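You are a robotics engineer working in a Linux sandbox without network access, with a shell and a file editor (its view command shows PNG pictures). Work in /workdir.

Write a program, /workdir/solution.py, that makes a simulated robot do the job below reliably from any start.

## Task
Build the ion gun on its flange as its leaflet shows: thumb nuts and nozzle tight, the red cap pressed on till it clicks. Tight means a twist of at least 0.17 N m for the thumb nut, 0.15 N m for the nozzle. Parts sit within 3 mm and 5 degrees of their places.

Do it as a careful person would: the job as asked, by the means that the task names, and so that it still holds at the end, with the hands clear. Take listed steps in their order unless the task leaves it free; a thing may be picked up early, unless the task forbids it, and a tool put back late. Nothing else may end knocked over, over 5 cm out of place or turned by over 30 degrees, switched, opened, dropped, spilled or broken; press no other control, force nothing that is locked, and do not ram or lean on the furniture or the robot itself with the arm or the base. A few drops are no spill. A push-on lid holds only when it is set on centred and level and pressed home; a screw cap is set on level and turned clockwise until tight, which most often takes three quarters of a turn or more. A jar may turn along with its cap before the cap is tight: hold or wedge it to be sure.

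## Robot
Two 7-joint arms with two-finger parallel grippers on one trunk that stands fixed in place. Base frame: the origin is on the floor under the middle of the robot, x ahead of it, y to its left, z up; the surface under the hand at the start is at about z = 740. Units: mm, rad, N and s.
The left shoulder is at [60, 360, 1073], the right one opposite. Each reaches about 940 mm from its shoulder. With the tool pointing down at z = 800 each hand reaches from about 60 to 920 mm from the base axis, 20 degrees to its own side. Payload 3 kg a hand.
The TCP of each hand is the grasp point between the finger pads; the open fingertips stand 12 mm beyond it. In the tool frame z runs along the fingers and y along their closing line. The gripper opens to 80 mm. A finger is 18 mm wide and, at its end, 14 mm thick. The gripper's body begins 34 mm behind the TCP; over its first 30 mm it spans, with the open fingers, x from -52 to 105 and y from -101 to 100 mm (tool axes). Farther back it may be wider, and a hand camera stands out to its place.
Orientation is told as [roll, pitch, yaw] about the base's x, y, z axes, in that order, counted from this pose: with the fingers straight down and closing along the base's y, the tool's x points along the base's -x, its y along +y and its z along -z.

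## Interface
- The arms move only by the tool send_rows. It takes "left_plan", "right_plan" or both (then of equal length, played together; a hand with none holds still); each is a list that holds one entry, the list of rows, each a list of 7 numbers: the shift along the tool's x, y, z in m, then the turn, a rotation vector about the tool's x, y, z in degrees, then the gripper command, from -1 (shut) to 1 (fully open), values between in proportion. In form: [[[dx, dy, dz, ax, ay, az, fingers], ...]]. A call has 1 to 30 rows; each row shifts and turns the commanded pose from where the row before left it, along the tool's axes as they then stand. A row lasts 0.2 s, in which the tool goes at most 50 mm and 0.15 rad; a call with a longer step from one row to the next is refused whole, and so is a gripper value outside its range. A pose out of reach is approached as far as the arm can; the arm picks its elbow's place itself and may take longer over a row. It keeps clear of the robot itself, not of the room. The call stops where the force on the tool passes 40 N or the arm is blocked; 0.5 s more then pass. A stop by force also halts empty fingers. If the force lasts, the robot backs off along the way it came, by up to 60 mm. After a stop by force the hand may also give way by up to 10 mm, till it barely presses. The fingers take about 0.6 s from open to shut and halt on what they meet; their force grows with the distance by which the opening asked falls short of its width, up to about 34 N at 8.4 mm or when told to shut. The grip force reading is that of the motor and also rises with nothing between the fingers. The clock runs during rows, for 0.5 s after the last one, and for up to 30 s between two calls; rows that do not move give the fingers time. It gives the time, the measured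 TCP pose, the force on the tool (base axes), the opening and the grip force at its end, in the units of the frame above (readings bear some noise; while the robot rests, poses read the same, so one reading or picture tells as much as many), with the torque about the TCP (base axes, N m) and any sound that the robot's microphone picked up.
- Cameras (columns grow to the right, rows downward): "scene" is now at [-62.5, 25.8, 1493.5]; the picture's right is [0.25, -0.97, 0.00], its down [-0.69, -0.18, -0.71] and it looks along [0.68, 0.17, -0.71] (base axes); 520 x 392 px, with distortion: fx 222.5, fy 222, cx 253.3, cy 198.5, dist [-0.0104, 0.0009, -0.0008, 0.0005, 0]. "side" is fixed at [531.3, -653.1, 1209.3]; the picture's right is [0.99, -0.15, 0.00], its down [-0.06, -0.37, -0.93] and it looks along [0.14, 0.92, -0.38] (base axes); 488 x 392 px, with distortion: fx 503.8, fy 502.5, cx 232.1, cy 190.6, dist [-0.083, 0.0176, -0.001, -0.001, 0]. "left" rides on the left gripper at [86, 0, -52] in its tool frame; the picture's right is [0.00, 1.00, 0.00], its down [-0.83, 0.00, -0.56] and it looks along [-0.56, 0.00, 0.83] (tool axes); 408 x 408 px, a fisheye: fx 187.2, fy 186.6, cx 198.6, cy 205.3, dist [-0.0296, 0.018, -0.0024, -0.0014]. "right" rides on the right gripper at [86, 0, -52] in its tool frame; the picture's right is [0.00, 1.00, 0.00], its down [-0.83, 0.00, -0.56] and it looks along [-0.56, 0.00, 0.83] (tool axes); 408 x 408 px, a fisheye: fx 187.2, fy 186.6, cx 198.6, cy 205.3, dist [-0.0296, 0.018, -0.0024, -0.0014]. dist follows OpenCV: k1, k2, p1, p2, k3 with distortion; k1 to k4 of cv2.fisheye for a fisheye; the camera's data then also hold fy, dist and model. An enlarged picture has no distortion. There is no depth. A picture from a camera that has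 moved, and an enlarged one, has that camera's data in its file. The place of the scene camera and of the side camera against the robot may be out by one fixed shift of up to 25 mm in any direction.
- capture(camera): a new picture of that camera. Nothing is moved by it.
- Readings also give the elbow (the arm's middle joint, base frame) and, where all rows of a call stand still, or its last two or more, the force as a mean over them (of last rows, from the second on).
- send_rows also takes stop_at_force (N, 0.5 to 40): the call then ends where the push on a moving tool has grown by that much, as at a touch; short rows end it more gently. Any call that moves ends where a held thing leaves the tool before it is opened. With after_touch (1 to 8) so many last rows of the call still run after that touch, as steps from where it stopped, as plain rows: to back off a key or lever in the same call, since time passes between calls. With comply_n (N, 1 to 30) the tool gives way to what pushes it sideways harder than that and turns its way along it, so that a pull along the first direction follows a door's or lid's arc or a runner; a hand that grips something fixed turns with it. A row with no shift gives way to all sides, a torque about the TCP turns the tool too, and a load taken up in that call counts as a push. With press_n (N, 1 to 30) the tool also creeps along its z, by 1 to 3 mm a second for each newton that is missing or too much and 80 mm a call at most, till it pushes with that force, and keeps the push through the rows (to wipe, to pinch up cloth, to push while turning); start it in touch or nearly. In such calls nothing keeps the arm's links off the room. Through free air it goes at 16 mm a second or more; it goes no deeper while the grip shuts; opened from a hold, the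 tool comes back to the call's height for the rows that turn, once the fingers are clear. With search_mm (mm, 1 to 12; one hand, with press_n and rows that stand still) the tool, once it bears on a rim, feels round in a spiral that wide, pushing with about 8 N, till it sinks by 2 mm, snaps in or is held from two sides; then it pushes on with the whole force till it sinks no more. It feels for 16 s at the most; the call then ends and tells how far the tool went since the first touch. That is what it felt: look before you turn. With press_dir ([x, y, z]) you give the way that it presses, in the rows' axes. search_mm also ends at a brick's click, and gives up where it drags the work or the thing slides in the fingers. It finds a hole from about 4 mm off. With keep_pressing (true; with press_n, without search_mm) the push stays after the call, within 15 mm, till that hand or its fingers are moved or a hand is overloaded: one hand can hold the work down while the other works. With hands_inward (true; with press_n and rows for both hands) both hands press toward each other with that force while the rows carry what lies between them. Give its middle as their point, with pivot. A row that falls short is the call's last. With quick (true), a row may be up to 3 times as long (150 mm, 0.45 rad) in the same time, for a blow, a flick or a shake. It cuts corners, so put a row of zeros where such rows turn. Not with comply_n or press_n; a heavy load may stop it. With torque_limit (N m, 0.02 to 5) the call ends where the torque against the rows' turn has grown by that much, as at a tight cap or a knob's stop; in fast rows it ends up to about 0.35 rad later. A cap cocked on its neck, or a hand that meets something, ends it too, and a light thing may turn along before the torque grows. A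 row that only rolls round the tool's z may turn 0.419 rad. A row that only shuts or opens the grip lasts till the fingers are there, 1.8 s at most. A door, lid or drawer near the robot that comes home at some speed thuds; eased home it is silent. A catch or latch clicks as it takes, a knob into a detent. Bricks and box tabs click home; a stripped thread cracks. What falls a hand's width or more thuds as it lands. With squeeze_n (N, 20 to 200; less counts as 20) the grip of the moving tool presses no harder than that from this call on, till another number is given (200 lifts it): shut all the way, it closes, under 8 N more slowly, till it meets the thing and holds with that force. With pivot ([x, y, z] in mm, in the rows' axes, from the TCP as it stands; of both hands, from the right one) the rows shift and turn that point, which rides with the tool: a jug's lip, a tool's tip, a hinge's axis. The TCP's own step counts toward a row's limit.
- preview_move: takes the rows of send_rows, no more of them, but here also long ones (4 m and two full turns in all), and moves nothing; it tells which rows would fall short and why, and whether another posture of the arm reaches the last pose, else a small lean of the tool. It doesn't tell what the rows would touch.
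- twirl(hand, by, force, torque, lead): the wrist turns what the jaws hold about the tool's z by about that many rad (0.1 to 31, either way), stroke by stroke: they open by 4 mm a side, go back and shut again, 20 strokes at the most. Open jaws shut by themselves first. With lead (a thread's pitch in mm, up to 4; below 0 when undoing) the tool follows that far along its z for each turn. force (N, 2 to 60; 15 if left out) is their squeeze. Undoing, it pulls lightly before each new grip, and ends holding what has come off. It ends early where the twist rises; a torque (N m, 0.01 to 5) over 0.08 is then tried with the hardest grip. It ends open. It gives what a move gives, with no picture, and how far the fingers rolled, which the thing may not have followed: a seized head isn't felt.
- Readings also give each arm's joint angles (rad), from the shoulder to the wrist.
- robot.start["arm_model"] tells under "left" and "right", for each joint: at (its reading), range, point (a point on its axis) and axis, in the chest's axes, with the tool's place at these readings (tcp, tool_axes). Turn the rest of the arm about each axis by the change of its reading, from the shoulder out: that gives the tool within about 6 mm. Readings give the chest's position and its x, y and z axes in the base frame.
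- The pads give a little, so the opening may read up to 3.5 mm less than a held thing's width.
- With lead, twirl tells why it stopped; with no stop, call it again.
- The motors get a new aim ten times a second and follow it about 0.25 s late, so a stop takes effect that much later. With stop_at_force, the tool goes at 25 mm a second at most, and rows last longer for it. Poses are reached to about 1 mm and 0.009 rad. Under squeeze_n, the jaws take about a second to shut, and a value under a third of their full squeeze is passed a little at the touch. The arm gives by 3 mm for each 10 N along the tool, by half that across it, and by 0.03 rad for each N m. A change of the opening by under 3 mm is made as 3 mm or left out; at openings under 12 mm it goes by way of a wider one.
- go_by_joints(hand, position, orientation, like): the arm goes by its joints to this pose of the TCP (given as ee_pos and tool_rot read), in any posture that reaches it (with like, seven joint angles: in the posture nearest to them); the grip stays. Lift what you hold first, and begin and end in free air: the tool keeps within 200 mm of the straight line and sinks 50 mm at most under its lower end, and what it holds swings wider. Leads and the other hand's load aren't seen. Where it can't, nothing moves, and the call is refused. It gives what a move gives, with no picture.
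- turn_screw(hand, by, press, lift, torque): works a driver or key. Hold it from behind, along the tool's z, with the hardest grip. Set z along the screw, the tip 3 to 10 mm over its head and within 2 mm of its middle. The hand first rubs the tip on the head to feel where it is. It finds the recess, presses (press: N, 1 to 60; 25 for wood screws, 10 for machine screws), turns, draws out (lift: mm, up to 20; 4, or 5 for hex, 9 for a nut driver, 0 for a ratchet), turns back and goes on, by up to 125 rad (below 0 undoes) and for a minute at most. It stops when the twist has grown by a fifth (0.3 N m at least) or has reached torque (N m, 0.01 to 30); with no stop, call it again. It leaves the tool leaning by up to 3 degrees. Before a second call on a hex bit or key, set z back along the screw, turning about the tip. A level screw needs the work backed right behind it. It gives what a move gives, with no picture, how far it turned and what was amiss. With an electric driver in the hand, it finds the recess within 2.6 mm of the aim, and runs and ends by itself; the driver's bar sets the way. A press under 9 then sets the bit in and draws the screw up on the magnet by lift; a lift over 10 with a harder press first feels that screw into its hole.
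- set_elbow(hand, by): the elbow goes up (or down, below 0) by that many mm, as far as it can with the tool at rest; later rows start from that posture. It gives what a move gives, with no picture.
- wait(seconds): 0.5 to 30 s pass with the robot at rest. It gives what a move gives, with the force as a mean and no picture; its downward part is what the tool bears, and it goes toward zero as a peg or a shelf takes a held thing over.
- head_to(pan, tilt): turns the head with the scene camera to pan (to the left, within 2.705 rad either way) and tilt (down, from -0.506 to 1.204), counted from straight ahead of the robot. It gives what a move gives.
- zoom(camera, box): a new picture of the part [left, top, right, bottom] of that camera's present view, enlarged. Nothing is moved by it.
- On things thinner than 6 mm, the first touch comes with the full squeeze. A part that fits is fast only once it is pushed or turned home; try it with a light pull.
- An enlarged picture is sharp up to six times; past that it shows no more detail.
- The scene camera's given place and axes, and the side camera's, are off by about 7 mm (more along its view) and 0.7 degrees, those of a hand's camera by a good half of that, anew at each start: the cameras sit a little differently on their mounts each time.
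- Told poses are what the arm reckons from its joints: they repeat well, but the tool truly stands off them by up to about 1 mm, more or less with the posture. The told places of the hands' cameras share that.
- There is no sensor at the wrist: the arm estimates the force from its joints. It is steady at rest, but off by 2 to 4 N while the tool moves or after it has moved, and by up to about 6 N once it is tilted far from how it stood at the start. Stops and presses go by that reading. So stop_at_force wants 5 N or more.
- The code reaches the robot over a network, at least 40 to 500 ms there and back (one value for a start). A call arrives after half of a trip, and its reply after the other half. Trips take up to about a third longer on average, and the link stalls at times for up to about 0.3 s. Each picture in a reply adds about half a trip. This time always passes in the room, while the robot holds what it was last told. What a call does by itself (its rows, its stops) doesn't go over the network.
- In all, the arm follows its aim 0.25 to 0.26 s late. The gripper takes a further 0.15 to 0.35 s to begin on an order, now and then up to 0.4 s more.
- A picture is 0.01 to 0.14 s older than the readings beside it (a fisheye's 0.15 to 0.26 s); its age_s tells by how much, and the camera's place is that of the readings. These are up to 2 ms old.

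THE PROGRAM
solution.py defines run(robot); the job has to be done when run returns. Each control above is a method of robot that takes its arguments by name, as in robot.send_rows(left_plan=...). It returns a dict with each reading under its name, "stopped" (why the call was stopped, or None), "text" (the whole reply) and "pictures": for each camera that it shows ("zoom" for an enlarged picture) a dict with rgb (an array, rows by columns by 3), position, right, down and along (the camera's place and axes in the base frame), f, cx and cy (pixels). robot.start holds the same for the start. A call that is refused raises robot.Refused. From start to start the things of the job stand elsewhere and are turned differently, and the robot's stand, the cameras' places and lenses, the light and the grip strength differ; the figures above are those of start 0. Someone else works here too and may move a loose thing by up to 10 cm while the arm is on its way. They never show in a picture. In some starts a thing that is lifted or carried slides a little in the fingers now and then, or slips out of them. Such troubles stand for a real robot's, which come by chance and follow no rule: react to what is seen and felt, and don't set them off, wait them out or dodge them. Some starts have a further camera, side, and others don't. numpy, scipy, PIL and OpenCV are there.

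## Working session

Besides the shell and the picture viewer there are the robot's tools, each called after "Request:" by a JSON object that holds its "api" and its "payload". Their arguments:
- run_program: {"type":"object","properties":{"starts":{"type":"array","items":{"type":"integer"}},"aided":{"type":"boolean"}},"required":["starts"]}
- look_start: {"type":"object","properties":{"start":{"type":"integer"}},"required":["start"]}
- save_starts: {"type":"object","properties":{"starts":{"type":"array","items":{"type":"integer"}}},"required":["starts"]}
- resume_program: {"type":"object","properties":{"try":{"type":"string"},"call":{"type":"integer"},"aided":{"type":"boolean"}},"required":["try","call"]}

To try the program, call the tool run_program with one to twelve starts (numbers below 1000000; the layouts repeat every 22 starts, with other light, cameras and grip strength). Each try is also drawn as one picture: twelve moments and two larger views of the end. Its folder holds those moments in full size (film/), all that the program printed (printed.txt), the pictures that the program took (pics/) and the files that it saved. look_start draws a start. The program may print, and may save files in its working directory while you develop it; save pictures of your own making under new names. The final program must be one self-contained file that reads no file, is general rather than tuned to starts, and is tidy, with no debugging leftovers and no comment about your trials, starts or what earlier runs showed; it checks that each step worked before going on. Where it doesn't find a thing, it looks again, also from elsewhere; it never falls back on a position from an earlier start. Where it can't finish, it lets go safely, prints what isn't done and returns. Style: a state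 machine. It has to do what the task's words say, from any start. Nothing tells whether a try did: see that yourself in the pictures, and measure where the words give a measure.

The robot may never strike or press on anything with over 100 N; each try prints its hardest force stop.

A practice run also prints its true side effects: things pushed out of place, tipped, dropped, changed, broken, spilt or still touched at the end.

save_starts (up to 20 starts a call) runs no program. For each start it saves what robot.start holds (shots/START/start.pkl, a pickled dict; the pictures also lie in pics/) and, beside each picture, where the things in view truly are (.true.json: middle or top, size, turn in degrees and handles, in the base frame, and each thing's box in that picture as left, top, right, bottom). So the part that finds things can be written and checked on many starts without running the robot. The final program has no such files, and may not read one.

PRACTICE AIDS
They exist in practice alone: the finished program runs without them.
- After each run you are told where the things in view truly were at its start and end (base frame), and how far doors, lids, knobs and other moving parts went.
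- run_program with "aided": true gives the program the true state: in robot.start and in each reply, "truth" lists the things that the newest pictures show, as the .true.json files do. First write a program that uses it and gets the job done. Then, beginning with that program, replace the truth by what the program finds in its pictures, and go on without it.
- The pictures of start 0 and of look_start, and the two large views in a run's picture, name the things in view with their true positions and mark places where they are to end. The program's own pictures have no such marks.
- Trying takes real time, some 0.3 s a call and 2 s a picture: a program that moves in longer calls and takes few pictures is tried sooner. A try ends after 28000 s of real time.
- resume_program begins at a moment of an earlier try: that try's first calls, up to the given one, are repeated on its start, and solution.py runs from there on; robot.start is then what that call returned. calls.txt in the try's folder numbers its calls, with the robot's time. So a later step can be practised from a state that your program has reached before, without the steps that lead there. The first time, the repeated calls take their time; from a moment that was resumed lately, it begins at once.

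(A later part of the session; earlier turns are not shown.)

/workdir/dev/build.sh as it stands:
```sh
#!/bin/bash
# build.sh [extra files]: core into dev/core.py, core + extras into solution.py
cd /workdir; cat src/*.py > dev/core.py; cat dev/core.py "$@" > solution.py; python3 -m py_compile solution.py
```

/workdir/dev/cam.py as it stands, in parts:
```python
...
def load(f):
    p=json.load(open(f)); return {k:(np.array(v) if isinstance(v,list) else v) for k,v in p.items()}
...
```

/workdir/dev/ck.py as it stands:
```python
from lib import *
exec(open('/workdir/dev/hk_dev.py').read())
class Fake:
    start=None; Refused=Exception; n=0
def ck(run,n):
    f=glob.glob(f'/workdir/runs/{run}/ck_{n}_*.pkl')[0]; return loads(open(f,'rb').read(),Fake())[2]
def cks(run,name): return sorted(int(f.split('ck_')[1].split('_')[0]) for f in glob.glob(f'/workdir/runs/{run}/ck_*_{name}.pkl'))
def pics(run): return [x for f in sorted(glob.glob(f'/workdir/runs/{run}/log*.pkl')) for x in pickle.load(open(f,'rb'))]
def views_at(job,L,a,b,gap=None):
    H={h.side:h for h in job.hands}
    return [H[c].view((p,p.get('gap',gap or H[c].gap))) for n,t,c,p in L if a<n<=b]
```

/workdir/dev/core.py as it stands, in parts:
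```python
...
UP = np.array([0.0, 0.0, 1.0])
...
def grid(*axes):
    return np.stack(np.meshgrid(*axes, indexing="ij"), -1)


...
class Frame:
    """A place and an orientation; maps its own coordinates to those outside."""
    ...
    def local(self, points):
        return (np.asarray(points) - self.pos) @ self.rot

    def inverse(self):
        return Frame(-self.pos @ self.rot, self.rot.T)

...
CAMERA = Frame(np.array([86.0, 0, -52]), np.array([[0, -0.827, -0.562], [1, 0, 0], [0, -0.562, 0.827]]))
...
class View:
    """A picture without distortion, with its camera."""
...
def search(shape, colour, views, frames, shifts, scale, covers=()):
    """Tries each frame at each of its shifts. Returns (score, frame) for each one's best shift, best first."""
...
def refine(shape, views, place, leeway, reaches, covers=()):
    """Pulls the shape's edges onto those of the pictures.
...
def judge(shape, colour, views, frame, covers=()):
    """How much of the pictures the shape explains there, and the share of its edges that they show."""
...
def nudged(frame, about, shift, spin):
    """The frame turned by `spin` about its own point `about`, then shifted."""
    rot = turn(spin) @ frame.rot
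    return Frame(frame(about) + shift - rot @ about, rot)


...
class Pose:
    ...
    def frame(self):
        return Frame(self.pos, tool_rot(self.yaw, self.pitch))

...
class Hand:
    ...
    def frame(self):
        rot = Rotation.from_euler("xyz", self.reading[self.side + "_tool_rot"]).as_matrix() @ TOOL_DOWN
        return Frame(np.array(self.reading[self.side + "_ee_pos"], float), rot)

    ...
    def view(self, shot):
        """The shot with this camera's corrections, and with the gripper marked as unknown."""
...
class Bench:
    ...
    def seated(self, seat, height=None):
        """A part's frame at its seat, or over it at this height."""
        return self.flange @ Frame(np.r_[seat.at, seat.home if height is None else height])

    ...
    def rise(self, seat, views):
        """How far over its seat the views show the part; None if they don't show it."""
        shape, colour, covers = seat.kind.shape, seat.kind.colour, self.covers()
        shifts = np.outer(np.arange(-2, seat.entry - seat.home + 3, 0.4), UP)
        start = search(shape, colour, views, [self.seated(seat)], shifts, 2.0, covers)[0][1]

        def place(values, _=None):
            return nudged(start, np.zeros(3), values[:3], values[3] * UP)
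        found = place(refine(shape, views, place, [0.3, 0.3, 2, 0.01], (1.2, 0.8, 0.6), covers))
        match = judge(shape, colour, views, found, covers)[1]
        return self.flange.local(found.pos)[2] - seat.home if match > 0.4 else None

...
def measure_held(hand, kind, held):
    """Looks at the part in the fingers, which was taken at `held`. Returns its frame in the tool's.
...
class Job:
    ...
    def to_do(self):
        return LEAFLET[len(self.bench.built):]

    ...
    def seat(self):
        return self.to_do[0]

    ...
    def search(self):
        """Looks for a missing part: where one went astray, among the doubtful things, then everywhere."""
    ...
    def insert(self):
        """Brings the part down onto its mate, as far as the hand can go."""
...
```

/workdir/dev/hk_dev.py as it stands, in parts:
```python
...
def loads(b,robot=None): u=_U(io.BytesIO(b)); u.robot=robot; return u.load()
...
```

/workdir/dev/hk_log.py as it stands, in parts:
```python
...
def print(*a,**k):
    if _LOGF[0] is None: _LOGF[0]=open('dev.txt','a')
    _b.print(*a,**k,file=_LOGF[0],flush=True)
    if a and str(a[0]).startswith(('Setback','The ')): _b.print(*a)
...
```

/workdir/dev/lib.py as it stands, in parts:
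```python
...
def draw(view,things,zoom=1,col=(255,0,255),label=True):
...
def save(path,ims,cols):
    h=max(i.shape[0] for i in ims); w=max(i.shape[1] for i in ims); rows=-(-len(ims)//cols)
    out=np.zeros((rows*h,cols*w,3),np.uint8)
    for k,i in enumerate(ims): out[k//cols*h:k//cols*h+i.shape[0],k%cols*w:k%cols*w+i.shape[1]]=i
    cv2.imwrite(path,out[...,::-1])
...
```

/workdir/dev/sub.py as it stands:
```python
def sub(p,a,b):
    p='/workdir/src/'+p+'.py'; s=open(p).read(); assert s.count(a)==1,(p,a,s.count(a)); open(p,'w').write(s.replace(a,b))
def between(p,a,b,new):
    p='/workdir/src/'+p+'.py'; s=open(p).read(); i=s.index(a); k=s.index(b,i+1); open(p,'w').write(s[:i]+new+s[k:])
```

View /tmp/v.png

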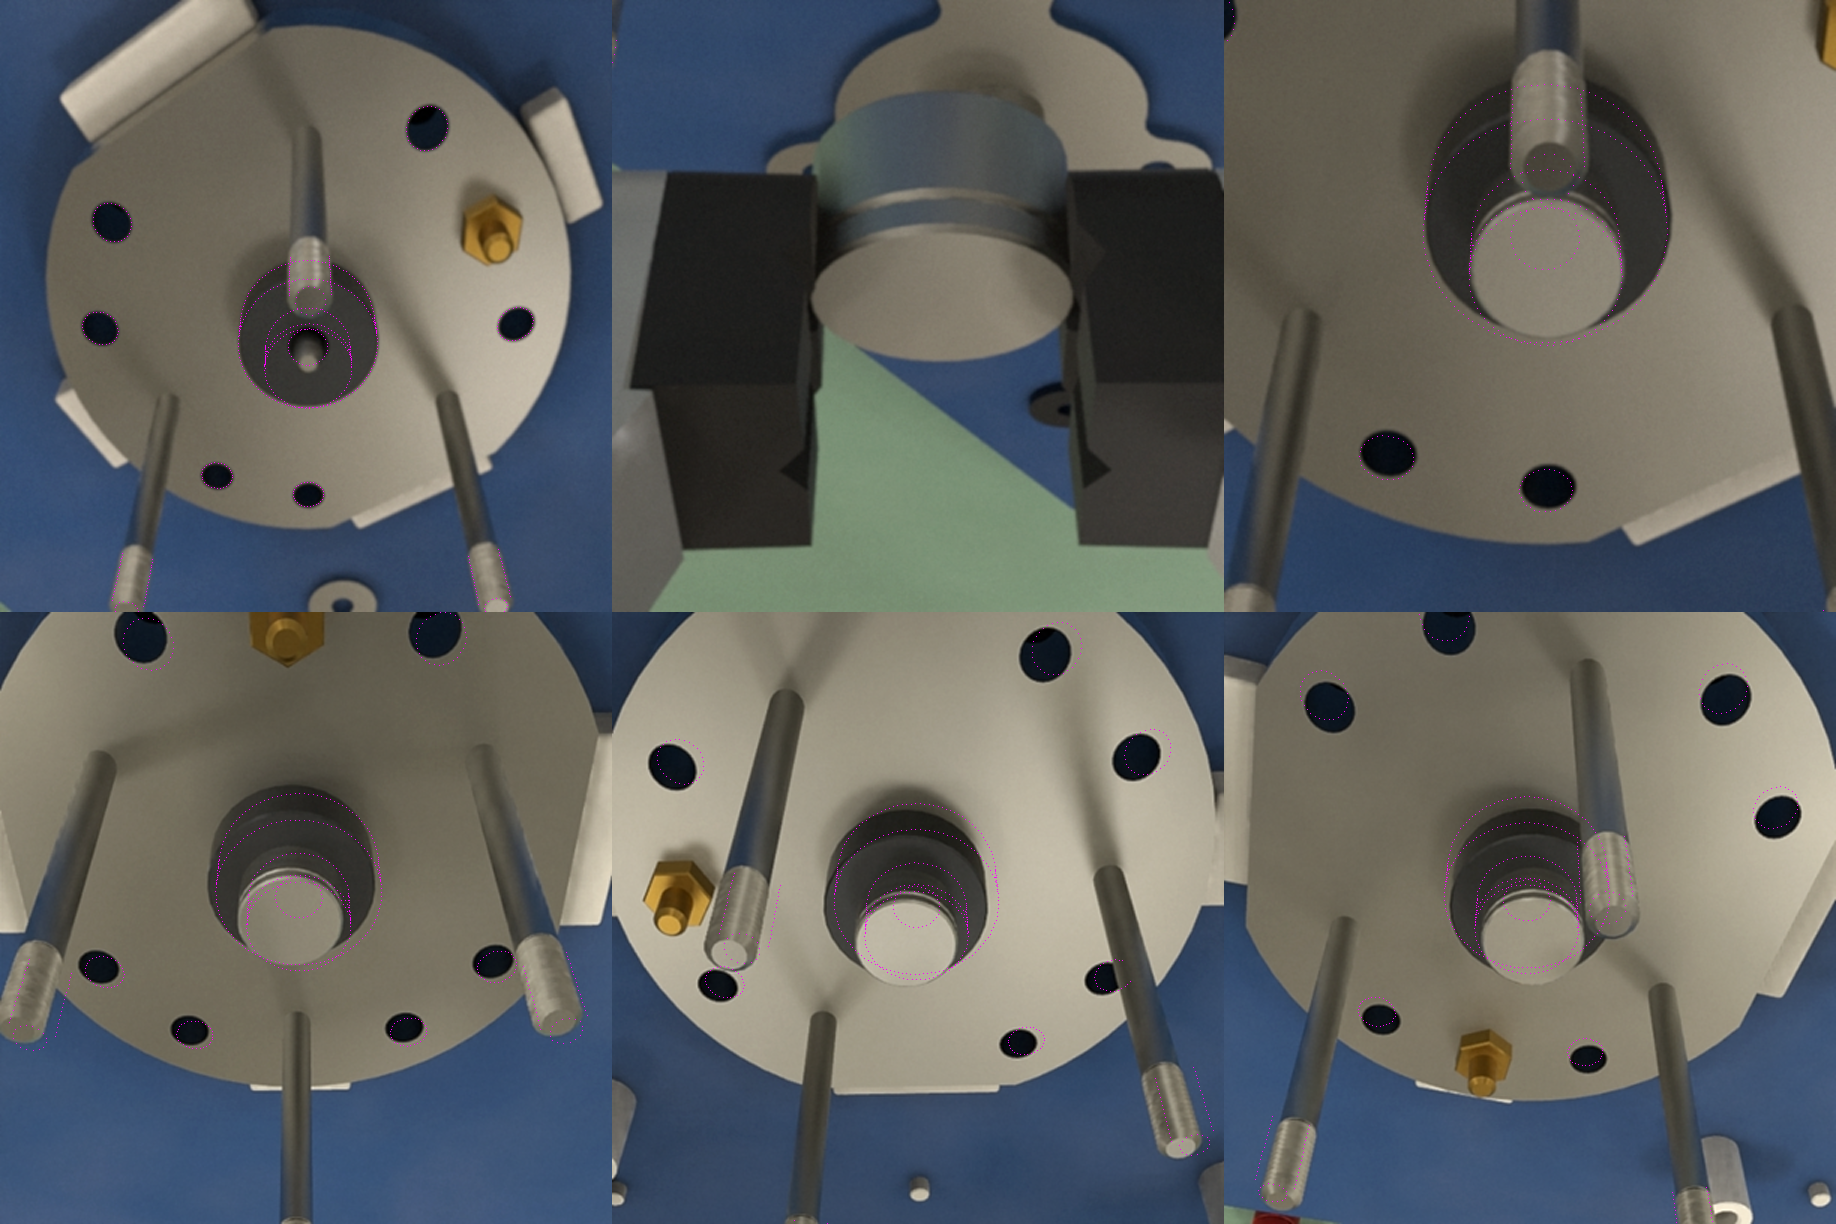

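```bash
cd /workdir/dev && cat > t_rise.py <<'EOF'
from ck import *
def rise(self, seat, views, lat):
    shape, colour, covers = seat.kind.shape, seat.kind.colour, self.covers()
    a=np.arange(-lat,lat+0.01,0.4)
    shifts = grid(a,a,np.arange(-2, seat.entry - seat.home + 3, 0.4)).reshape(-1,3)
    start = search(shape, colour, views, [self.seated(seat)], shifts, 2.0, covers)[0][1]
    def place(values, _=None): return nudged(start, np.zeros(3), values[:3], values[3] * UP)
    found = place(refine(shape, views, place, [0.3, 0.3, 2, 0.01], (1.2, 0.8, 0.6), covers))
    sc,match = judge(shape, colour, views, found, covers)
    return self.flange.local(found.pos)[2] - seat.home, match
R=[]
for run in sys.argv[1:]:
    run=os.path.basename(run)
    L=pics(run)
    if not L: continue
    ks=cks(run,'verify')
    for k in ks:
        job=loads(open(f'/workdir/runs/{run}/ck_{k}_verify.pkl','rb').read(),Fake())[2]; b=job.bench; seat=job.seat; H={h.side:h for h in job.hands}
        after=[]
        for n,t,c,p in L:
            if n>k:
                if t!='verify' or len(after)==4 or n>k+40: break
                after.append(H[c].view((p,p.get('gap',30))))
        if not after: continue
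        R.append((run,k,seat.kind.name,'one',*rise(b,seat,after[:1],0)))
        if len(after)>2:
            R.append((run,k,seat.kind.name,'multi',*rise(b,seat,after[1:],0),*rise(b,seat,after[1:],2.4)))
            if len(job.to_do)>1:
                bb=copy(b); bb.built=b.built+[seat]; R.append((run,k,job.to_do[1].kind.name,'multi-absent',*rise(bb,job.to_do[1],after[1:],0),*rise(bb,job.to_do[1],after[1:],2.4)))
        before=[(c,p) for n,t,c,p in L if n<k and t=='aim'][-2]
        R.append((run,k,seat.kind.name,'absent',*rise(b,seat,[H[before[0]].view((before[1],before[1].get('gap',30)))],0)))
pickle.dump(R,open(f'/tmp/rise_{os.getpid()}.pkl','wb'))
EOF
nproc; rm -f /tmp/rise_*.pkl; ls -d /workdir/runs/02[235]_start* | xargs -n 8 -P 3 python3 t_rise.py
cat > /tmp/r2.py <<'EOF'
import glob,pickle,numpy as np
np.set_printoptions(precision=2,suppress=True,linewidth=170)
R=[r for f in glob.glob('/tmp/rise_*.pkl') for r in pickle.load(open(f,'rb'))]
for name in dict.fromkeys(r[2] for r in R):
    A=np.array([r[4:] for r in R if r[2]==name and r[3]=='one']); B=np.array([r[4:] for r in R if r[2]==name and r[3]=='absent'])
    print(f'{name:16s}',len(A),'match',np.percentile(A[:,1],[0,10,50]),'rise',np.percentile(A[:,0],[0,10,50,90,100]),'absent',np.percentile(B[:,1],[50,90,100]),((B[:,1]>0.4)&(abs(B[:,0])<1.5)).sum())
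for r in sorted(R,key=lambda r:(r[3],r[2])):
    if r[3].startswith('multi'): print(r[:4],np.array(r[4:]))
EOF
python3 /tmp/r2.py
```

```text
2
ring magnet      27 match [0.83 0.84 0.86] rise [-1.02 -0.53  0.22  0.58  1.22] absent [0.   0.02 0.04] 0
cathode          27 match [0.43 0.6  0.66] rise [-1.94  0.25  0.81  2.7   4.49] absent [0.18 0.2  0.21] 0
long spacer      77 match [0.65 0.69 0.76] rise [-2.04 -1.54 -0.3   0.58  1.25] absent [-0.01  0.06  0.17] 0
anode plate      25 match [0.79 0.8  0.85] rise [-0.91 -0.64 -0.2   0.09  0.4 ] absent [0.08 0.11 0.16] 0
medium spacer    75 match [0.75 0.8  0.84] rise [-2.48 -1.22 -0.42  0.31  1.68] absent [0.02 0.18 0.27] 0
extractor plate  25 match [0.69 0.71 0.78] rise [-0.85 -0.66 -0.26 -0.05  0.61] absent [0.11 0.14 0.15] 0
short spacer     72 match [0.77 0.82 0.87] rise [-2.29 -0.93  0.    0.74  1.55] absent [0.1  0.25 0.65] 0
front plate      24 match [0.75 0.76 0.81] rise [-0.22 -0.05  0.44  0.61  0.93] absent [0.11 0.13 0.15] 0
thumb nut        71 match [0.68 0.74 0.78] rise [-2.79 -1.26 -0.42  0.25  0.82] absent [0.   0.05 0.4 ] 0
aperture insert  23 match [0.79 0.86 0.95] rise [-2.52 -1.66 -1.06 -0.06  0.25] absent [0.14 0.21 0.26] 0
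nozzle           23 match [0.41 0.74 0.79] rise [-0.87 -0.72 -0.02  0.49  0.62] absent [0.14 0.2  0.23] 0
red cap          35 match [0.87 0.88 0.92] rise [-2.33 -1.2  -0.32  5.05  6.88] absent [0.07 0.38 0.41] 0
('025_start4', 885, 'aperture insert', 'multi') [-0.84  0.95 -0.82  0.95]
('022_start13', 926, 'aperture insert', 'multi') [-1.91  0.91 -1.76  0.95]
('025_start0', 887, 'aperture insert', 'multi') [-0.87  0.95 -0.86  0.95]
('025_start19', 213, 'cathode', 'multi') [3.01 0.37 0.33 0.78]
('025_start3', 159, 'cathode', 'multi') [0.41 0.83 0.37 0.84]
('025_start5', 159, 'cathode', 'multi') [-0.32  0.82 -0.32  0.82]
('022_start5', 159, 'cathode', 'multi') [0.3  0.8  0.26 0.78]
('022_start7', 184, 'cathode', 'multi') [0.22 0.82 0.34 0.8 ]
('023_start14', 159, 'cathode', 'multi') [0.56 0.82 0.38 0.83]
('023_start8', 159, 'cathode', 'multi') [0.33 0.85 0.33 0.85]
('025_start4', 188, 'long spacer', 'multi') [-0.16  0.7  -0.22  0.71]
('025_start8', 286, 'long spacer', 'multi') [-0.16  0.8  -0.16  0.8 ]
('023_start15', 273, 'long spacer', 'multi') [-0.48  0.81 -0.42  0.76]
('023_start16', 331, 'long spacer', 'multi') [-0.24  0.77 -0.23  0.77]
('023_start17', 213, 'long spacer', 'multi') [-0.29  0.75 -0.32  0.75]
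('023_start17', 307, 'long spacer', 'multi') [-0.78  0.76 -0.75  0.76]
('023_start18', 213, 'long spacer', 'multi') [-0.25  0.75 -0.19  0.76]
('023_start5', 188, 'long spacer', 'multi') [-0.6   0.7  -0.59  0.71]
('025_start0', 301, 'long spacer', 'multi') [-0.27  0.79 -0.27  0.79]
('025_start4', 406, 'medium spacer', 'multi') [-0.68  0.73 -0.15  0.79]
('022_start12', 441, 'medium spacer', 'multi') [-0.9   0.83 -0.9   0.83]
('022_start13', 450, 'medium spacer', 'multi') [-1.04  0.87 -0.99  0.88]
('023_start18', 371, 'medium spacer', 'multi') [0.08 0.87 0.12 0.87]
('023_start4', 365, 'medium spacer', 'multi') [-0.29  0.84 -0.26  0.85]
('025_start11', 1076, 'red cap', 'multi') [6.52 0.39 0.63 0.86]
('025_start11', 1096, 'red cap', 'multi') [-1.2   0.55  0.7   0.82]
('025_start14', 939, 'red cap', 'multi') [-0.73  0.67 -0.05  0.81]
('025_start14', 959, 'red cap', 'multi') [0.19 0.83 0.28 0.83]
('025_start4', 998, 'red cap', 'multi') [0.44 0.82 0.46 0.83]
('022_start13', 1104, 'red cap', 'multi') [-1.06  0.85 -1.    0.85]
('022_start7', 1077, 'red cap', 'multi') [-1.04  0.87 -0.93  0.87]
('023_start15', 1175, 'red cap', 'multi') [-0.08  0.81 -0.08  0.81]
('023_start6', 1005, 'red cap', 'multi') [-0.32  0.81 -0.25  0.81]
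('023_start8', 1184, 'red cap', 'multi') [1.47 0.89 1.47 0.89]
('023_start8', 1207, 'red cap', 'multi') [1.19 0.83 1.2  0.83]
('023_start8', 1242, 'red cap', 'multi') [-0.23  0.83 -0.23  0.83]
('025_start1', 1049, 'red cap', 'multi') [1.29 0.83 1.35 0.82]
('025_start1', 1075, 'red cap', 'multi') [-0.3   0.85 -0.26  0.85]
('025_start4', 534, 'short spacer', 'multi') [-1.49  0.86 -1.49  0.86]
('022_start12', 626, 'short spacer', 'multi') [-0.85  0.72 -0.56  0.83]
('025_start4', 845, 'thumb nut', 'multi') [-1.76  0.82 -1.78  0.82]
('022_start11', 742, 'thumb nut', 'multi') [-1.12  0.77 -1.04  0.78]
('022_start13', 756, 'thumb nut', 'multi') [-1.08  0.82 -1.1   0.83]
('023_start15', 974, 'thumb nut', 'multi') [-1.81  0.82 -1.82  0.83]
('023_start17', 713, 'thumb nut', 'multi') [-0.07  0.78  0.    0.78]
('025_start8', 286, 'anode plate', 'multi-absent') [50.47 -0.06 50.2  -0.03]
('023_start16', 331, 'anode plate', 'multi-absent') [49.36 -0.04 50.35 -0.03]
('023_start17', 307, 'anode plate', 'multi-absent') [49.77 -0.01 50.49  0.  ]
('025_start0', 301, 'anode plate', 'multi-absent') [49.53 -0.01  3.88  0.1 ]
('025_start4', 845, 'aperture insert', 'multi-absent') [ 1.18  0.3  -1.68  0.23]
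('023_start15', 974, 'aperture insert', 'multi-absent') [-0.62  0.13 -0.99  0.16]
('025_start4', 406, 'extractor plate', 'multi-absent') [-2.36  0.11 -2.59  0.2 ]
('022_start13', 450, 'extractor plate', 'multi-absent') [31.69  0.04 31.18  0.05]
('022_start12', 626, 'front plate', 'multi-absent') [-2.47  0.13 -1.74  0.16]
('025_start19', 213, 'long spacer', 'multi-absent') [73.1  -0.05 -0.36  0.14]
('025_start3', 159, 'long spacer', 'multi-absent') [54.56 -0.18 -1.67  0.02]
('025_start4', 188, 'long spacer', 'multi-absent') [70.98  0.01 69.84 -0.02]
('025_start5', 159, 'long spacer', 'multi-absent') [-2.07  0.01 56.65 -0.04]
('022_start5', 159, 'long spacer', 'multi-absent') [-1.71  0.   -0.89  0.05]
('022_start7', 184, 'long spacer', 'multi-absent') [52.88  0.09 -1.97  0.06]
('023_start14', 159, 'long spacer', 'multi-absent') [-1.49 -0.02 -2.22  0.06]
('023_start15', 273, 'long spacer', 'multi-absent') [71.51 -0.09 49.98 -0.34]
('023_start17', 213, 'long spacer', 'multi-absent') [54.68 -0.05 38.73  0.  ]
('023_start18', 213, 'long spacer', 'multi-absent') [-2.83  0.01  0.41 -0.04]
('023_start5', 188, 'long spacer', 'multi-absent') [72.6  -0.02 51.27 -0.17]
('023_start8', 159, 'long spacer', 'multi-absent') [54.89 -0.18 -2.33  0.03]
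('022_start12', 441, 'medium spacer', 'multi-absent') [47.6  0.  46.8  0. ]
('023_start18', 371, 'medium spacer', 'multi-absent') [32.94 -0.12 32.35  0.14]
('023_start4', 365, 'medium spacer', 'multi-absent') [31.6   0.   12.86 -0.06]
('025_start4', 885, 'nozzle', 'multi-absent') [-2.53  0.06 -1.2   0.06]
('022_start13', 926, 'nozzle', 'multi-absent') [-2.67  0.01 -1.62  0.07]
('025_start0', 887, 'nozzle', 'multi-absent') [-2.08  0.07 -1.93  0.13]
('025_start4', 534, 'short spacer', 'multi-absent') [4.12 0.08 9.61 0.16]
('022_start11', 742, 'thumb nut', 'multi-absent') [11.32  0.01 14.06 -0.01]
('022_start13', 756, 'thumb nut', 'multi-absent') [ 2.58  0.06 15.13 -0.06]
('023_start17', 713, 'thumb nut', 'multi-absent') [14.45 -0.01 14.53  0.03]
```

```bash
cd /workdir && cat > /tmp/ed4.py <<'EOF'
import sys; sys.path.insert(0,'/workdir/dev')
from sub import *
sub('e_bench','''        """How far over its seat the views show the part; None if they don't show it."""
        shape, colour, covers = seat.kind.shape, seat.kind.colour, self.covers()
        shifts = np.outer(np.arange(-2, seat.entry - seat.home + 3, 0.4), UP)
''','''        """How far over its seat the views show the part; None if they don't show it.

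        Several views also tell by how much the arm, in its present posture, is off to the side.
        """
        shape, colour, covers = seat.kind.shape, seat.kind.colour, self.covers()
        aside = np.arange(-2.8, 2.9, 0.4) if len(views) > 1 else [0]
        shifts = grid(aside, aside, np.arange(-2, seat.entry - seat.home + 3, 0.4)).reshape(-1, 3)
''')
EOF
python3 /tmp/ed4.py; grep -h -B3 "^Setback" runs/02[235]_start*/dev.txt | grep -v "short spacer is no longer" | grep -B3 "^Setback" | cut -c1-190
```

```text
[286 t352 l] take cpu 134 wall 1549 
    confirm [-0.19 -0.13  0.  ]
    STOP stopped in row 4 (left hand): the held thing left the tool; the commanded pose is now the measured one F [-0.9  0.1 -0.8] w 0.0
Setback: the left hand was stopped: stopped in row 4 (left hand): the held thing left the tool; the commanded pose is now the measured one
--
[948 t1419 r] take cpu 209 wall 5005 
    confirm [0.39 0.15 0.  ]
    STOP stopped in row 4 (right hand): the held thing left the tool; the commanded pose is now the measured one F [ 0.7 -3.6 -1.6] w 0.0
Setback: the right hand was stopped: stopped in row 4 (right hand): the held thing left the tool; the commanded pose is now the measured one
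--
    plan right long spacer take y201 p38 gap 22.4 put [683. -11. 779.] y180 p38 left 0 held [-17.42  -0.    20.42]
[226 t88 r] take cpu 112 wall 1506 
    confirm None
Setback: the long spacer is no longer where it was
--
[288 t490 r] inspect cpu 122 wall 1722 
    saw medium spacer [ 752.7 -123.3  759.3] tilt 0 sc 99 m 0.97
[297 t501 r] decide cpu 123 wall 1743 
Setback: found no way to take the long spacer
--
    rise -1.0125478325351196
Fitted: long spacer
[363 t636 l] decide cpu 133 wall 2012 
Setback: found no way to take the long spacer
--
[364 t640 l] inspect cpu 134 wall 2017 
    saw long spacer [895.2  32.9 751.9] tilt 0 sc 96 m 0.85
[374 t656 l] decide cpu 136 wall 2048 
Setback: found no way to take the long spacer
--
[375 t663 l] inspect cpu 137 wall 2057 
    saw long spacer [895.1  32.8 751.8] tilt 0 sc 95 m 0.84
[385 t677 l] decide cpu 139 wall 2087 
Setback: found no way to take the long spacer
--
[386 t684 l] inspect cpu 140 wall 2095 
    saw long spacer [895.   32.8 751.9] tilt 0 sc 94 m 0.83
[396 t698 l] decide cpu 142 wall 2123 
Setback: found no way to take the long spacer
--
[397 t704 l] inspect cpu 143 wall 2130 
    saw long spacer [895.2  33.  751.6] tilt 0 sc 94 m 0.84
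[407 t718 l] decide cpu 145 wall 2156 
Setback: found no way to take the long spacer
--
[408 t724 l] inspect cpu 146 wall 2162 
    saw long spacer [895.2  32.9 751.6] tilt 0 sc 94 m 0.83
[418 t738 l] decide cpu 148 wall 2188 
Setback: found no way to take the long spacer
--
[419 t745 l] inspect cpu 149 wall 2197 
    saw long spacer [895.1  33.  751.7] tilt 0 sc 93 m 0.82
[429 t760 l] decide cpu 152 wall 2227 
Setback: found no way to take the long spacer
--
[430 t767 l] inspect cpu 152 wall 2236 
    saw long spacer [895.1  32.8 751.6] tilt 0 sc 94 m 0.83
[440 t783 l] decide cpu 155 wall 2269 
Setback: found no way to take the long spacer
--
[441 t790 l] inspect cpu 156 wall 2278 
    saw long spacer [895.1  32.9 751.8] tilt 0 sc 97 m 0.86
[451 t805 l] decide cpu 158 wall 2306 
Setback: found no way to take the long spacer
--
[452 t812 l] inspect cpu 158 wall 2313 
    saw long spacer [895.   32.9 751.8] tilt 0 sc 98 m 0.87
[462 t826 l] decide cpu 161 wall 2340 
Setback: found no way to take the long spacer
--
[463 t835 l] inspect cpu 162 wall 2351 
    saw long spacer [895.   32.9 751.8] tilt 0 sc 97 m 0.85
[473 t849 l] decide cpu 164 wall 2377 
Setback: found no way to take the long spacer
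--
[0 t0 l] survey cpu 0 wall 0 
    cal right 8 [ 0.31 -3.76  3.14] [-0.55 -0.06 -0.04] [710.56  65.45 769.41] -1.58
Setback: the left camera did not see the flange well
[102 t73 l] recover cpu 5 wall 172 
[103 t75 l] survey cpu 5 wall 175 
    cal right 8 [ 0.04 -3.57  3.54] [-0.48  0.   -0.06] [710.37  65.59 769.31] -1.51
Setback: the left camera did not see the flange well
[203 t151 l] recover cpu 34 wall 845 
[204 t157 l] survey cpu 34 wall 851 
    cal right 8 [ 0.09 -3.55  3.54] [-0.43 -0.02 -0.01] [710.91  65.87 770.39] -1.54
Setback: the left camera did not see the flange well
[304 t287 l] recover cpu 39 wall 1092 
[305 t290 l] survey cpu 39 wall 1096 
    cal right 8 [ 0.26 -3.48  3.3 ] [-0.5  -0.04 -0.03] [710.89  65.99 770.62] -1.51
Setback: the left camera did not see the flange well
[405 t385 l] recover cpu 44 wall 1278 
[406 t388 l] survey cpu 44 wall 1280 
    cal right 8 [ 0.23 -3.08  3.45] [-0.39 -0.08  0.05] [710.94  65.92 770.9 ] -1.61
Setback: the left camera did not see the flange well
[506 t491 l] recover cpu 49 wall 1479 
[507 t493 l] survey cpu 49 wall 1482 
    cal right 8 [ 0.31 -3.84  3.5 ] [-0.5  -0.08 -0.05] [710.94  65.92 769.97] -1.52
Setback: the left camera did not see the flange well
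[607 t596 l] recover cpu 55 wall 1677 
[608 t598 l] survey cpu 55 wall 1680 
    cal right 8 [ 0.16 -3.44  3.7 ] [-0.4  -0.05 -0.03] [710.89  65.8  770.34] -1.51
Setback: the left camera did not see the flange well
[708 t699 l] recover cpu 60 wall 1871 
[709 t703 l] survey cpu 60 wall 1875 
    cal right 8 [ 0.01 -3.16  3.24] [-0.41 -0.02 -0.02] [710.56  65.67 769.84] -1.54
Setback: the left camera did not see the flange well
[809 t813 l] recover cpu 65 wall 2079 
[810 t815 l] survey cpu 65 wall 2082 
    cal right 8 [ 0.1  -3.63  3.71] [-0.44 -0.05 -0.  ] [710.89  65.73 770.15] -1.57
Setback: the left camera did not see the flange well
[910 t926 l] recover cpu 70 wall 2299 
[911 t929 l] survey cpu 70 wall 2302 
    cal right 8 [ 0.12 -3.81  3.31] [-0.52 -0.05  0.06] [710.98  65.82 770.15] -1.62
Setback: the left camera did not see the flange well
[1011 t1044 l] recover cpu 76 wall 2514 
[1012 t1046 l] survey cpu 76 wall 2516 
    cal right 8 [ 0.1  -3.41  3.22] [-0.46  0.   -0.07] [710.87  65.86 770.64] -1.48
Setback: the left camera did not see the flange well
--
    plan left long spacer take y-75 p-0 gap 22.4 put [747. 133. 809.] y-69 p0 FIT held [ 0. -0. 26.]
[179 t278 l] take cpu 109 wall 1341 
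    confirm None
Setback: the long spacer is no longer where it was
--
[787 t1613 l] inspect cpu 179 wall 4890 
    saw thumb nut [881.2 -52.3 750.4] tilt 64 sc 124 m 0.72
[798 t1633 r] decide cpu 182 wall 4920 
Setback: found no way to take the thumb nut
--
[799 t1638 r] inspect cpu 182 wall 4926 
    saw thumb nut [880.8 -52.4 750.8] tilt 63 sc 121 m 0.72
[808 t1650 r] decide cpu 184 wall 4947 
Setback: found no way to take the thumb nut
--
[809 t1655 r] inspect cpu 184 wall 4952 
    saw thumb nut [880.9 -52.4 750.6] tilt 64 sc 124 m 0.72
[818 t1667 r] decide cpu 187 wall 4973 
Setback: found no way to take the thumb nut
--
[819 t1673 r] inspect cpu 187 wall 4979 
    saw thumb nut [881.  -52.4 750.5] tilt 64 sc 119 m 0.71
[828 t1684 r] decide cpu 190 wall 5000 
Setback: found no way to take the thumb nut
--
[829 t1690 r] inspect cpu 190 wall 5006 
    saw thumb nut [881.1 -52.4 750.5] tilt 64 sc 125 m 0.72
[838 t1702 r] decide cpu 193 wall 5027 
Setback: found no way to take the thumb nut
--
[839 t1708 r] inspect cpu 193 wall 5032 
    saw thumb nut [880.9 -52.4 750.6] tilt 64 sc 120 m 0.72
[848 t1719 r] decide cpu 195 wall 5052 
Setback: found no way to take the thumb nut
--
[849 t1725 r] inspect cpu 195 wall 5057 
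    saw thumb nut [881.3 -52.3 750.3] tilt 64 sc 125 m 0.72
[858 t1737 r] decide cpu 198 wall 5078 
Setback: found no way to take the thumb nut
--
[859 t1742 r] inspect cpu 198 wall 5083 
    saw thumb nut [881.2 -52.5 750.5] tilt 63 sc 120 m 0.71
[868 t1754 r] decide cpu 201 wall 5104 
Setback: found no way to take the thumb nut
--
[869 t1760 r] inspect cpu 201 wall 5110 
    saw thumb nut [881.  -52.4 750.5] tilt 64 sc 124 m 0.72
[878 t1771 r] decide cpu 203 wall 5131 
Setback: found no way to take the thumb nut
--
[879 t1777 r] inspect cpu 203 wall 5136 
    saw thumb nut [881.  -52.3 750.6] tilt 64 sc 119 m 0.71
[888 t1789 r] decide cpu 206 wall 5157 
Setback: found no way to take the thumb nut
--
[889 t1795 r] inspect cpu 206 wall 5163 
    saw thumb nut [880.9 -52.5 750.8] tilt 64 sc 124 m 0.72
[898 t1807 r] decide cpu 209 wall 5183 
Setback: found no way to take the thumb nut
--
    plan left long spacer take y-75 p-0 gap 22.4 put [730. 111. 808.] y-73 p0 FIT held [ 0. -0. 26.]
[204 t283 l] take cpu 94 wall 1159 
    confirm None
Setback: the long spacer is no longer where it was
--
[799 t1356 r] take cpu 146 wall 3104 
    confirm [ 0.11 -1.    0.  ]
    STOP stopped in row 4 (right hand): the held thing left the tool; the commanded pose is now the measured one F [-1.   1.   1.2] w 0.0
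Setback: the right hand was stopped: stopped in row 4 (right hand): the held thing left the tool; the commanded pose is now the measured one
--
[1025 t1825 l] take cpu 168 wall 4710 
    confirm [0.3  0.08 0.  ]
    STOP stopped in row 4 (left hand): the held thing left the tool; the commanded pose is now the measured one F [ 1.5  1.9 -0.1] w 0.0
Setback: the left hand was stopped: stopped in row 4 (left hand): the held thing left the tool; the commanded pose is now the measured one
--
[274 t354 l] set_down cpu 123 wall 948 
    STOP stopped in row 12 (left hand): the held thing left the tool; the commanded pose is now the measured one F [0.3 0.9 0.2] w 0.0
    SOUND heard thud
Setback: the left hand was stopped: stopped in row 12 (left hand): the held thing left the tool; the commanded pose is now the measured one
--
[1058 t1496 l] take cpu 235 wall 4102 
    confirm [-0.06  0.25  0.  ]
    STOP stopped in row 4 (left hand): the held thing left the tool; the commanded pose is now the measured one F [-0.5 -0.5 -0.8] w 0.0
Setback: the left hand was stopped: stopped in row 4 (left hand): the held thing left the tool; the commanded pose is now the measured one
--
    plan right medium spacer take y-5 p-22 gap 22.4 put [ 630. -196.  771.] y-0 p-22 left 0 held [ 8.78  0.   16.72]
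[336 t527 r] take cpu 100 wall 1247 
    confirm None
Setback: the medium spacer is no longer where it was
--
[481 t754 l] take cpu 114 wall 1646 
    confirm [-0.05 -0.01  0.  ]
    STOP stopped in row 4 (left hand): the held thing left the tool; the commanded pose is now the measured one F [-1.1  0.7 -1. ] w 0.0
Setback: the left hand was stopped: stopped in row 4 (left hand): the held thing left the tool; the commanded pose is now the measured one
--
    confirm [-0.45  0.43  0.  ]
    STOP stopped in row 5 (right hand): the held thing left the tool; the commanded pose is now the measured one F [-2.1  0.5  2. ] w 0.0
    SOUND heard thud
Setback: the right hand was stopped: stopped in row 5 (right hand): the held thing left the tool; the commanded pose is now the measured one
--
    SOUND heard snap
    push [669.9  55.3 802.4] [-1.4 -0.1  1.1] snap
    STOP stopped in row 2 (left hand): the force on the tool passed its limit at 40 N (the readings are from after the  F [ -4.8   0.6 -10.2] w 0.0
Setback: the left hand was stopped: stopped in row 2 (left hand): the force on the tool passed its limit at 40 N (the readings are from after the stop); the commanded pose is now the measure
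--
[113 t147 l] take cpu 70 wall 471 
    confirm [-0.37  0.32  0.  ]
    STOP stopped in row 4 (left hand): the held thing left the tool; the commanded pose is now the measured one F [-0.6  1.3  0.1] w 0.0
Setback: the left hand was stopped: stopped in row 4 (left hand): the held thing left the tool; the commanded pose is now the measured one
--
    plan left ring magnet take y-75 p-8 gap 38.0 put [693. 233. 794.] y-60 p-8 FIT held [ 1.83  0.   16.04]
[141 t197 l] take cpu 84 wall 561 
    confirm None
Setback: the ring magnet is not seen where it was
--
[462 t655 l] take cpu 123 wall 1669 
    confirm [ 0.07 -0.69  0.  ]
    STOP stopped in row 3 (left hand): the held thing left the tool; the commanded pose is now the measured one F [0.6 0.7 0. ] w 0.0
Setback: the left hand was stopped: stopped in row 3 (left hand): the held thing left the tool; the commanded pose is now the measured one
--
    plan left long spacer take y-90 p0 gap 22.4 put [677. 149. 808.] y-84 p0 FIT held [ 0.  0. 26.]
[199 t242 l] take cpu 79 wall 672 
    confirm None
Setback: the long spacer is not seen where it was
--
[390 t572 l] insert cpu 104 wall 1346 
    STOP stopped in row 8 (left hand): the force on the tool changed by as much as was asked; the commanded pose now li F [ 0.7 -1.9 -1.6] w 12.9
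    lower to 26.7: foot 56.5 off [ 0.3  -0.09] F [ 0.7 -1.9 -1.6]
Setback: the medium spacer did not go on
--
[213 t289 r] verify cpu 85 wall 802 
    rise -1.9382340742382667
    rise None
Setback: the cathode is not on its seat
--
    plan left ring magnet take y-60 p-8 gap 38.0 put [709.  51. 794.] y-65 p-8 FIT held [ 1.83 -0.   16.04]
[112 t160 l] take cpu 74 wall 486 
    confirm None
Setback: the ring magnet is not seen where it was
```

```bash
cd /workdir && cat > /tmp/m1.py <<'EOF'
import glob,re,collections,numpy as np
np.set_printoptions(precision=2,suppress=True,linewidth=170)
tw=collections.Counter(); M=collections.defaultdict(list); PR=collections.Counter(); fl=0; held=collections.defaultdict(list)
for f in sorted(glob.glob('runs/02[35]_start*/dev.txt')):
    st=None; cur=''; part=None
    for l in open(f):
        m=re.match(r'\[\d+ t\d+ (.)\] (\w+)',l)
        if m:
            if cur: tw[(part,cur)]+=1; cur=''
            st=m[2]; side=m[1]
        m=re.match(r'    plan \w+ (.*?) take',l)
        if m: part=m[1]
        if l.startswith('    twist'): cur+='T' if 'True' in l else 'f'
        m=re.match(r'    saw (.*?) \[.*sc (\d+) m ([\d.]+)',l)
        if m: M[m[1],st=='survey'].append((float(m[2]),float(m[3])))
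        if 'PRESS' in l: PR[part,side]+=1
        if 'flange False' in l: print(f,part,l)
        if 'bare False' in l: print(f,part,l)
        if l.startswith('    held'):
            v=np.array(re.findall(r'-?\d+\.?\d*',l)[:6],float)
            if np.abs(v[:3]).max()>1.5 or np.abs(v[3:5]).max()>2: print(f[5:16],part,l.strip())
        if 'STOP' in l and 'held thing left' not in l and 'torque grew' not in l and 'sank' not in l: print(f[5:16],st,part,l.strip()[5:90],l.strip()[-30:])
print(tw); print(PR)
for k,v in sorted(M.items()): v=np.array(v); print(k,len(v),np.sort(v[:,0])[:3],np.sort(v[:,1])[:3])
EOF
python3 /tmp/m1.py
```

```text
023_start15 anode plate held [-0.   -0.02  3.31] [ 0.   -0.06 -0.14] w 32.0
023_start15 aperture insert held [-0.33 -0.25  0.04] [ 0.1  -2.3  -2.73] w 15.2
023_start15 red cap held [-1.61 -0.3   1.93] [-0.04  0.43  0.04] w 12.2
023_start16 short spacer held [0.13 0.03 1.35] [-0.    2.08  0.19] w 12.2
023_start16 red cap held [ 0.77  0.11 -0.45] [0.61 9.86 0.83] w 12.5
023_start17 ring magnet held [0.46 0.17 3.57] [ 0.07 -0.43  0.48] w 28.2
023_start17 insert medium spacer stopped in row 5 (right hand): the force on the tool changed by as much as was asked; ow l F [-0.5 -0.5  0.4] w 12.7
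023_start17 red cap held [ 1.1  -0.1   0.13] [-0.8  11.34 -1.1 ] w 12.7
023_start17 insert red cap stopped in row 5 (right hand): the force on the tool changed by as much as was asked; ow l F [ 0.2  1.5 -0.6] w 12.7
023_start18 insert medium spacer stopped in row 5 (left hand): the force on the tool changed by as much as was asked;  w li F [-0.4 -0.9  0.9] w 12.2
023_start5/ insert red cap stopped in row 5 (left hand): the force on the tool changed by as much as was asked;  w li F [ 1.3 -0.9  0.4] w 12.2
023_start6/ insert medium spacer stopped in row 5 (right hand): the force on the tool changed by as much as was asked; ow l F [-1.5  0.2  0.4] w 13.0
023_start8/ anode plate held [0.01 0.04 2.93] [0.   0.12 0.02] w 32.8
023_start8/ push_home red cap stopped in row 3 (left hand): the force on the tool passed its limit at 48 N (the rea  the  F [-1.4 -0.1  1.1] w 0.4
023_start8/ push_home red cap stopped in row 2 (left hand): the force on the tool passed its limit at 40 N (the rea e  F [ -4.8   0.6 -10.2] w 0.0
025_start0/ insert ring magnet stopped in row 4 (left hand): the force on the tool changed by as much as was asked;  w li F [-1.4  1.7  2.6] w 28.5
025_start0/ nozzle held [-0.12 -0.1   2.04] [ 0.01 -0.74 -0.2 ] w 25.8
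025_start0/ red cap held [ 1.16  0.07 -0.09] [ 0.65 11.27  0.89] w 12.6
025_start0/ insert red cap stopped in row 4 (left hand): the force on the tool changed by as much as was asked;  w li F [ 2.2  1.  -0.6] w 12.6
025_start11 insert medium spacer stopped in row 8 (left hand): the force on the tool changed by as much as was asked;  w li F [ 0.7 -1.9 -1.6] w 12.9
025_start11 insert short spacer stopped in row 5 (left hand): the force on the tool changed by as much as was asked;  w li F [-0.4 -0.9 -0.2] w 12.7
025_start11 insert red cap stopped in row 5 (right hand): the force on the tool changed by as much as was asked; ow l F [-1.5 -1.6  0.8] w 12.3
025_start5/ insert medium spacer stopped in row 4 (left hand): the force on the tool changed by as much as was asked;   now li F [1.  1.6 0.2] w 13.1
025_start5/ red cap held [ 0.99  0.03 -0.24] [-0.16 10.97 -0.22] w 12.2
025_start8/ set_down nozzle stopped in row 6 (right hand): the force on the tool changed by as much as was asked; ow l F [-0.8  1.1  1.6] w 34.6
Counter({('thumb nut', 'TT'): 47, ('nozzle', 'TT'): 17, ('thumb nut', 'fTT'): 3, ('thumb nut', 'TfT'): 2, ('thumb nut', 'ffTT'): 1, ('nozzle', 'fTT'): 1, ('thumb nut', 'TffTfT'): 1})
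Counter({('medium spacer', 'r'): 2, ('red cap', 'r'): 2, ('medium spacer', 'l'): 2, ('red cap', 'l'): 2, ('nozzle', 'l'): 1, ('ring magnet', 'l'): 1, ('short spacer', 'l'): 1, ('aperture insert', 'l'): 1, ('cathode', 'r'): 1})
('anode plate', False) 24 [560. 563. 564.] [0.88 0.89 0.89]
('anode plate', True) 23 [465. 560. 567.] [0.87 0.87 0.88]
('aperture insert', False) 27 [51. 56. 58.] [0.58 0.6  0.6 ]
('aperture insert', True) 23 [57. 71. 72.] [0.59 0.61 0.63]
('cathode', False) 24 [38. 41. 43.] [0.57 0.61 0.76]
('cathode', True) 20 [36. 37. 68.] [0.44 0.69 0.7 ]
('extractor plate', False) 23 [573. 599. 600.] [0.81 0.83 0.83]
('extractor plate', True) 23 [487. 496. 504.] [0.8  0.82 0.82]
('front plate', False) 18 [651. 674. 680.] [0.89 0.9  0.91]
('front plate', True) 23 [561. 566. 573.] [0.86 0.86 0.88]
('long spacer', False) 76 [77. 80. 90.] [0.74 0.75 0.76]
('long spacer', True) 69 [47. 58. 74.] [0.53 0.62 0.7 ]
('medium spacer', False) 83 [80. 81. 81.] [0.83 0.84 0.85]
('medium spacer', True) 69 [50. 55. 65.] [0.65 0.65 0.79]
('nozzle', False) 50 [65. 90. 91.] [0.5  0.58 0.59]
('nozzle', True) 23 [76. 77. 87.] [0.46 0.48 0.49]
('red cap', False) 23 [41. 42. 69.] [0.76 0.77 0.82]
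('red cap', True) 23 [35. 37. 54.] [0.63 0.64 0.71]
('ring magnet', False) 28 [51. 80. 81.] [0.6  0.64 0.73]
('ring magnet', True) 20 [60. 71. 73.] [0.53 0.61 0.67]
('short spacer', False) 89 [70. 71. 72.] [0.79 0.8  0.8 ]
('short spacer', True) 69 [50. 57. 58.] [0.67 0.69 0.72]
('thumb nut', False) 101 [96. 97. 99.] [0.66 0.69 0.7 ]
('thumb nut', True) 69 [79. 90. 95.] [0.66 0.66 0.66]
```

```bash
cd /workdir/dev && ./build.sh; cd /workdir/dev; cat > t_held.py <<'EOF'
from ck import *
out=[]
for run in sorted(glob.glob('/workdir/runs/02[2345]_start*')):
    run=os.path.basename(run); L=pics(run)
    for k in cks(run,'aim'):
        c=[(c,p) for n,t,c,p in L if k<n<=k+12 and t=='aim']
        if len(c)<2: continue
        job=loads(open(f'/workdir/runs/{run}/ck_{k}_aim.pkl','rb').read(),Fake())[2]; h=job.hand; p=c[1][1]
        v=h.view((p,p.get('gap',job.plan.width))); tool=v.frame@h.mount.inverse()@CAMERA.inverse()
        ki=[x for x in cks(run,'insert') if k<x<k+14]
        out.append((run,k,job.seat.kind.name,v.rgb.astype(np.float16),v.known.astype(np.uint8),(v.frame.pos,v.frame.rot),v.f,v.centre,(tool.pos,tool.rot),(job.plan.held.pos,job.plan.held.rot)))
pickle.dump(out,open('/tmp/held.pkl','wb')); print(len(out))
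EOF
python3 t_held.py; cat > t_held2.py <<'EOF'
from ck import *
D=pickle.load(open('/tmp/held.pkl','rb'))
class H:
    def look(s,*a): return s.v
def each(names):
    for run,k,name,rgb,known,vf,f,c,tool,held in D:
        if names and name not in names: continue
        h=H(); h.v=View(rgb.astype(np.float32),Frame(*vf),f,c,known.astype(np.float32)); h.frame=Frame(*tool); yield run,k,KN[name],h,Frame(*held)
if __name__=='__main__':
    ims=[]
    for run,k,kind,h,held in each(['red cap']):
        r=measure_held(h,kind,held); d=r(kind.shape.middle)-held(kind.shape.middle); a=Rotation.from_matrix(r.rot@held.rot.T).as_rotvec(degrees=True); print(run,k,d,a,judge(kind.shape,kind.colour,[h.v],h.frame@held))
        if abs(a[1])>5 or len(ims)<2: ims+=[draw(h.v,[(kind.shape,h.frame@held)],1,(0,255,0)),draw(h.v,[(kind.shape,h.frame@r)],1,(255,255,0))]
    save('/tmp/v.png',ims,4)
EOF
python3 t_held2.py; grep -h -A12 "twist 0.19 True" /workdir/runs/02[35]*/dev.txt | grep -B1 -A4 -m1 -Pzo "(?s)twist 0.19 True[^\n]*\n[^\n]*twist 0.19 False[^\n]*\n[^\n]*twist 0.19 False[^\n]*\n" | head
```

```text
498
022_start10 859 [0.22 0.11 0.32] [0.28 0.28 0.48] (np.float64(32.69376679936363), np.float64(0.3806531560713458))
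022_start11 1063 [ 0.    0.   -0.01] [-0.    0.03 -0.  ] (np.float64(39.222942710897584), np.float64(0.49375886415666886))
022_start12 1018 [0.45 0.01 0.71] [0.03 0.31 0.05] (np.float64(17.600116862552316), np.float64(0.17206909996278172))
022_start13 1086 [-0.   -0.12  0.  ] [ 0.34  0.04 -0.31] (np.float64(58.291080999686955), np.float64(0.8210526788757835))
022_start7 1061 [-1.38  0.08  1.49] [-0.21  0.03  0.22] (np.float64(18.91498599169978), np.float64(0.22485423992196082))
023_start14 967 [0.22 0.06 0.31] [0.15 0.25 0.27] (np.float64(29.82528856414107), np.float64(0.32803432174221264))
023_start15 1157 [-5.96 -0.26  6.09] [-0.13  0.61  0.13] (np.float64(12.371571165593954), np.float64(0.19690164345660646))
023_start16 1145 [0.18 0.08 0.25] [0.14 0.22 0.24] (np.float64(28.8942023182137), np.float64(0.3361151188889839))
023_start17 1001 [ 1.33 -0.09  0.5 ] [-0.65 11.45 -0.9 ] (np.float64(26.103482293336672), np.float64(0.29967561155580924))
023_start18 1097 [0.2  0.09 0.4 ] [ 0.16 -0.42  0.27] (np.float64(27.2389676713955), np.float64(0.29153808595265124))
023_start5 1011 [0.4  0.07 0.57] [-0.09  0.54 -0.16] (np.float64(21.86495790341747), np.float64(0.2916784252454122))
023_start6 989 [-0.28 -0.01  0.28] [ 0.    0.02 -0.  ] (np.float64(59.29782907662157), np.float64(0.8898515145896032))
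023_start8 1138 [0.25 0.08 0.36] [0.2  0.24 0.34] (np.float64(32.9481558038411), np.float64(0.3881780772908748))
023_start9 1002 [ 0.3  -0.08  0.46] [-0.24  0.22 -0.41] (np.float64(21.861615825292855), np.float64(0.24374962898124525))
025_start0 988 [0.17 0.05 0.19] [0.13 0.5  0.22] (np.float64(30.839386745411275), np.float64(0.33099443387846417))
025_start1 1038 [-5.57 -0.1   3.47] [ -0.27 -14.61   0.2 ] (np.float64(17.22175978525425), np.float64(0.2476899132967684))
025_start11 1063 [0.14 0.02 0.2 ] [0.03 0.2  0.06] (np.float64(29.741218182085092), np.float64(0.3417055831148765))
025_start14 928 [-0.08  0.   -0.18] [0.01 0.14 0.01] (np.float64(41.47978512187601), np.float64(0.5073141159668098))
025_start2 981 [ 0.19 -0.08  0.29] [-0.18  0.16 -0.32] (np.float64(29.697766332723546), np.float64(0.3733026660300958))
025_start3 1073 [ 0.28 -0.08  0.43] [-0.18  0.2  -0.31] (np.float64(22.292511628621018), np.float64(0.22585524306973603))
025_start4 987 [-2.04  0.09  2.32] [-0.06  0.26  0.06] (np.float64(19.427657743913223), np.float64(0.259957802634617))
025_start5 1015 [0.26 0.07 0.35] [-0.13  0.45 -0.22] (np.float64(27.99431413541816), np.float64(0.3744861021345591))
025_start8 1034 [0.23 0.08 0.34] [0.16 0.21 0.28] (np.float64(33.29400302609666), np.float64(0.3972577177974082))
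twist 0.19 True 0.04 g 25.6 24.1 [693.   84.4 854.3]
    twist 0.19 False -0.01 g 25.3 23.8 [692.7  84.5 854.1]
    twist 0.19 False 0.03 g 24.4 23.8 [692.6  84.4 854.1]

```

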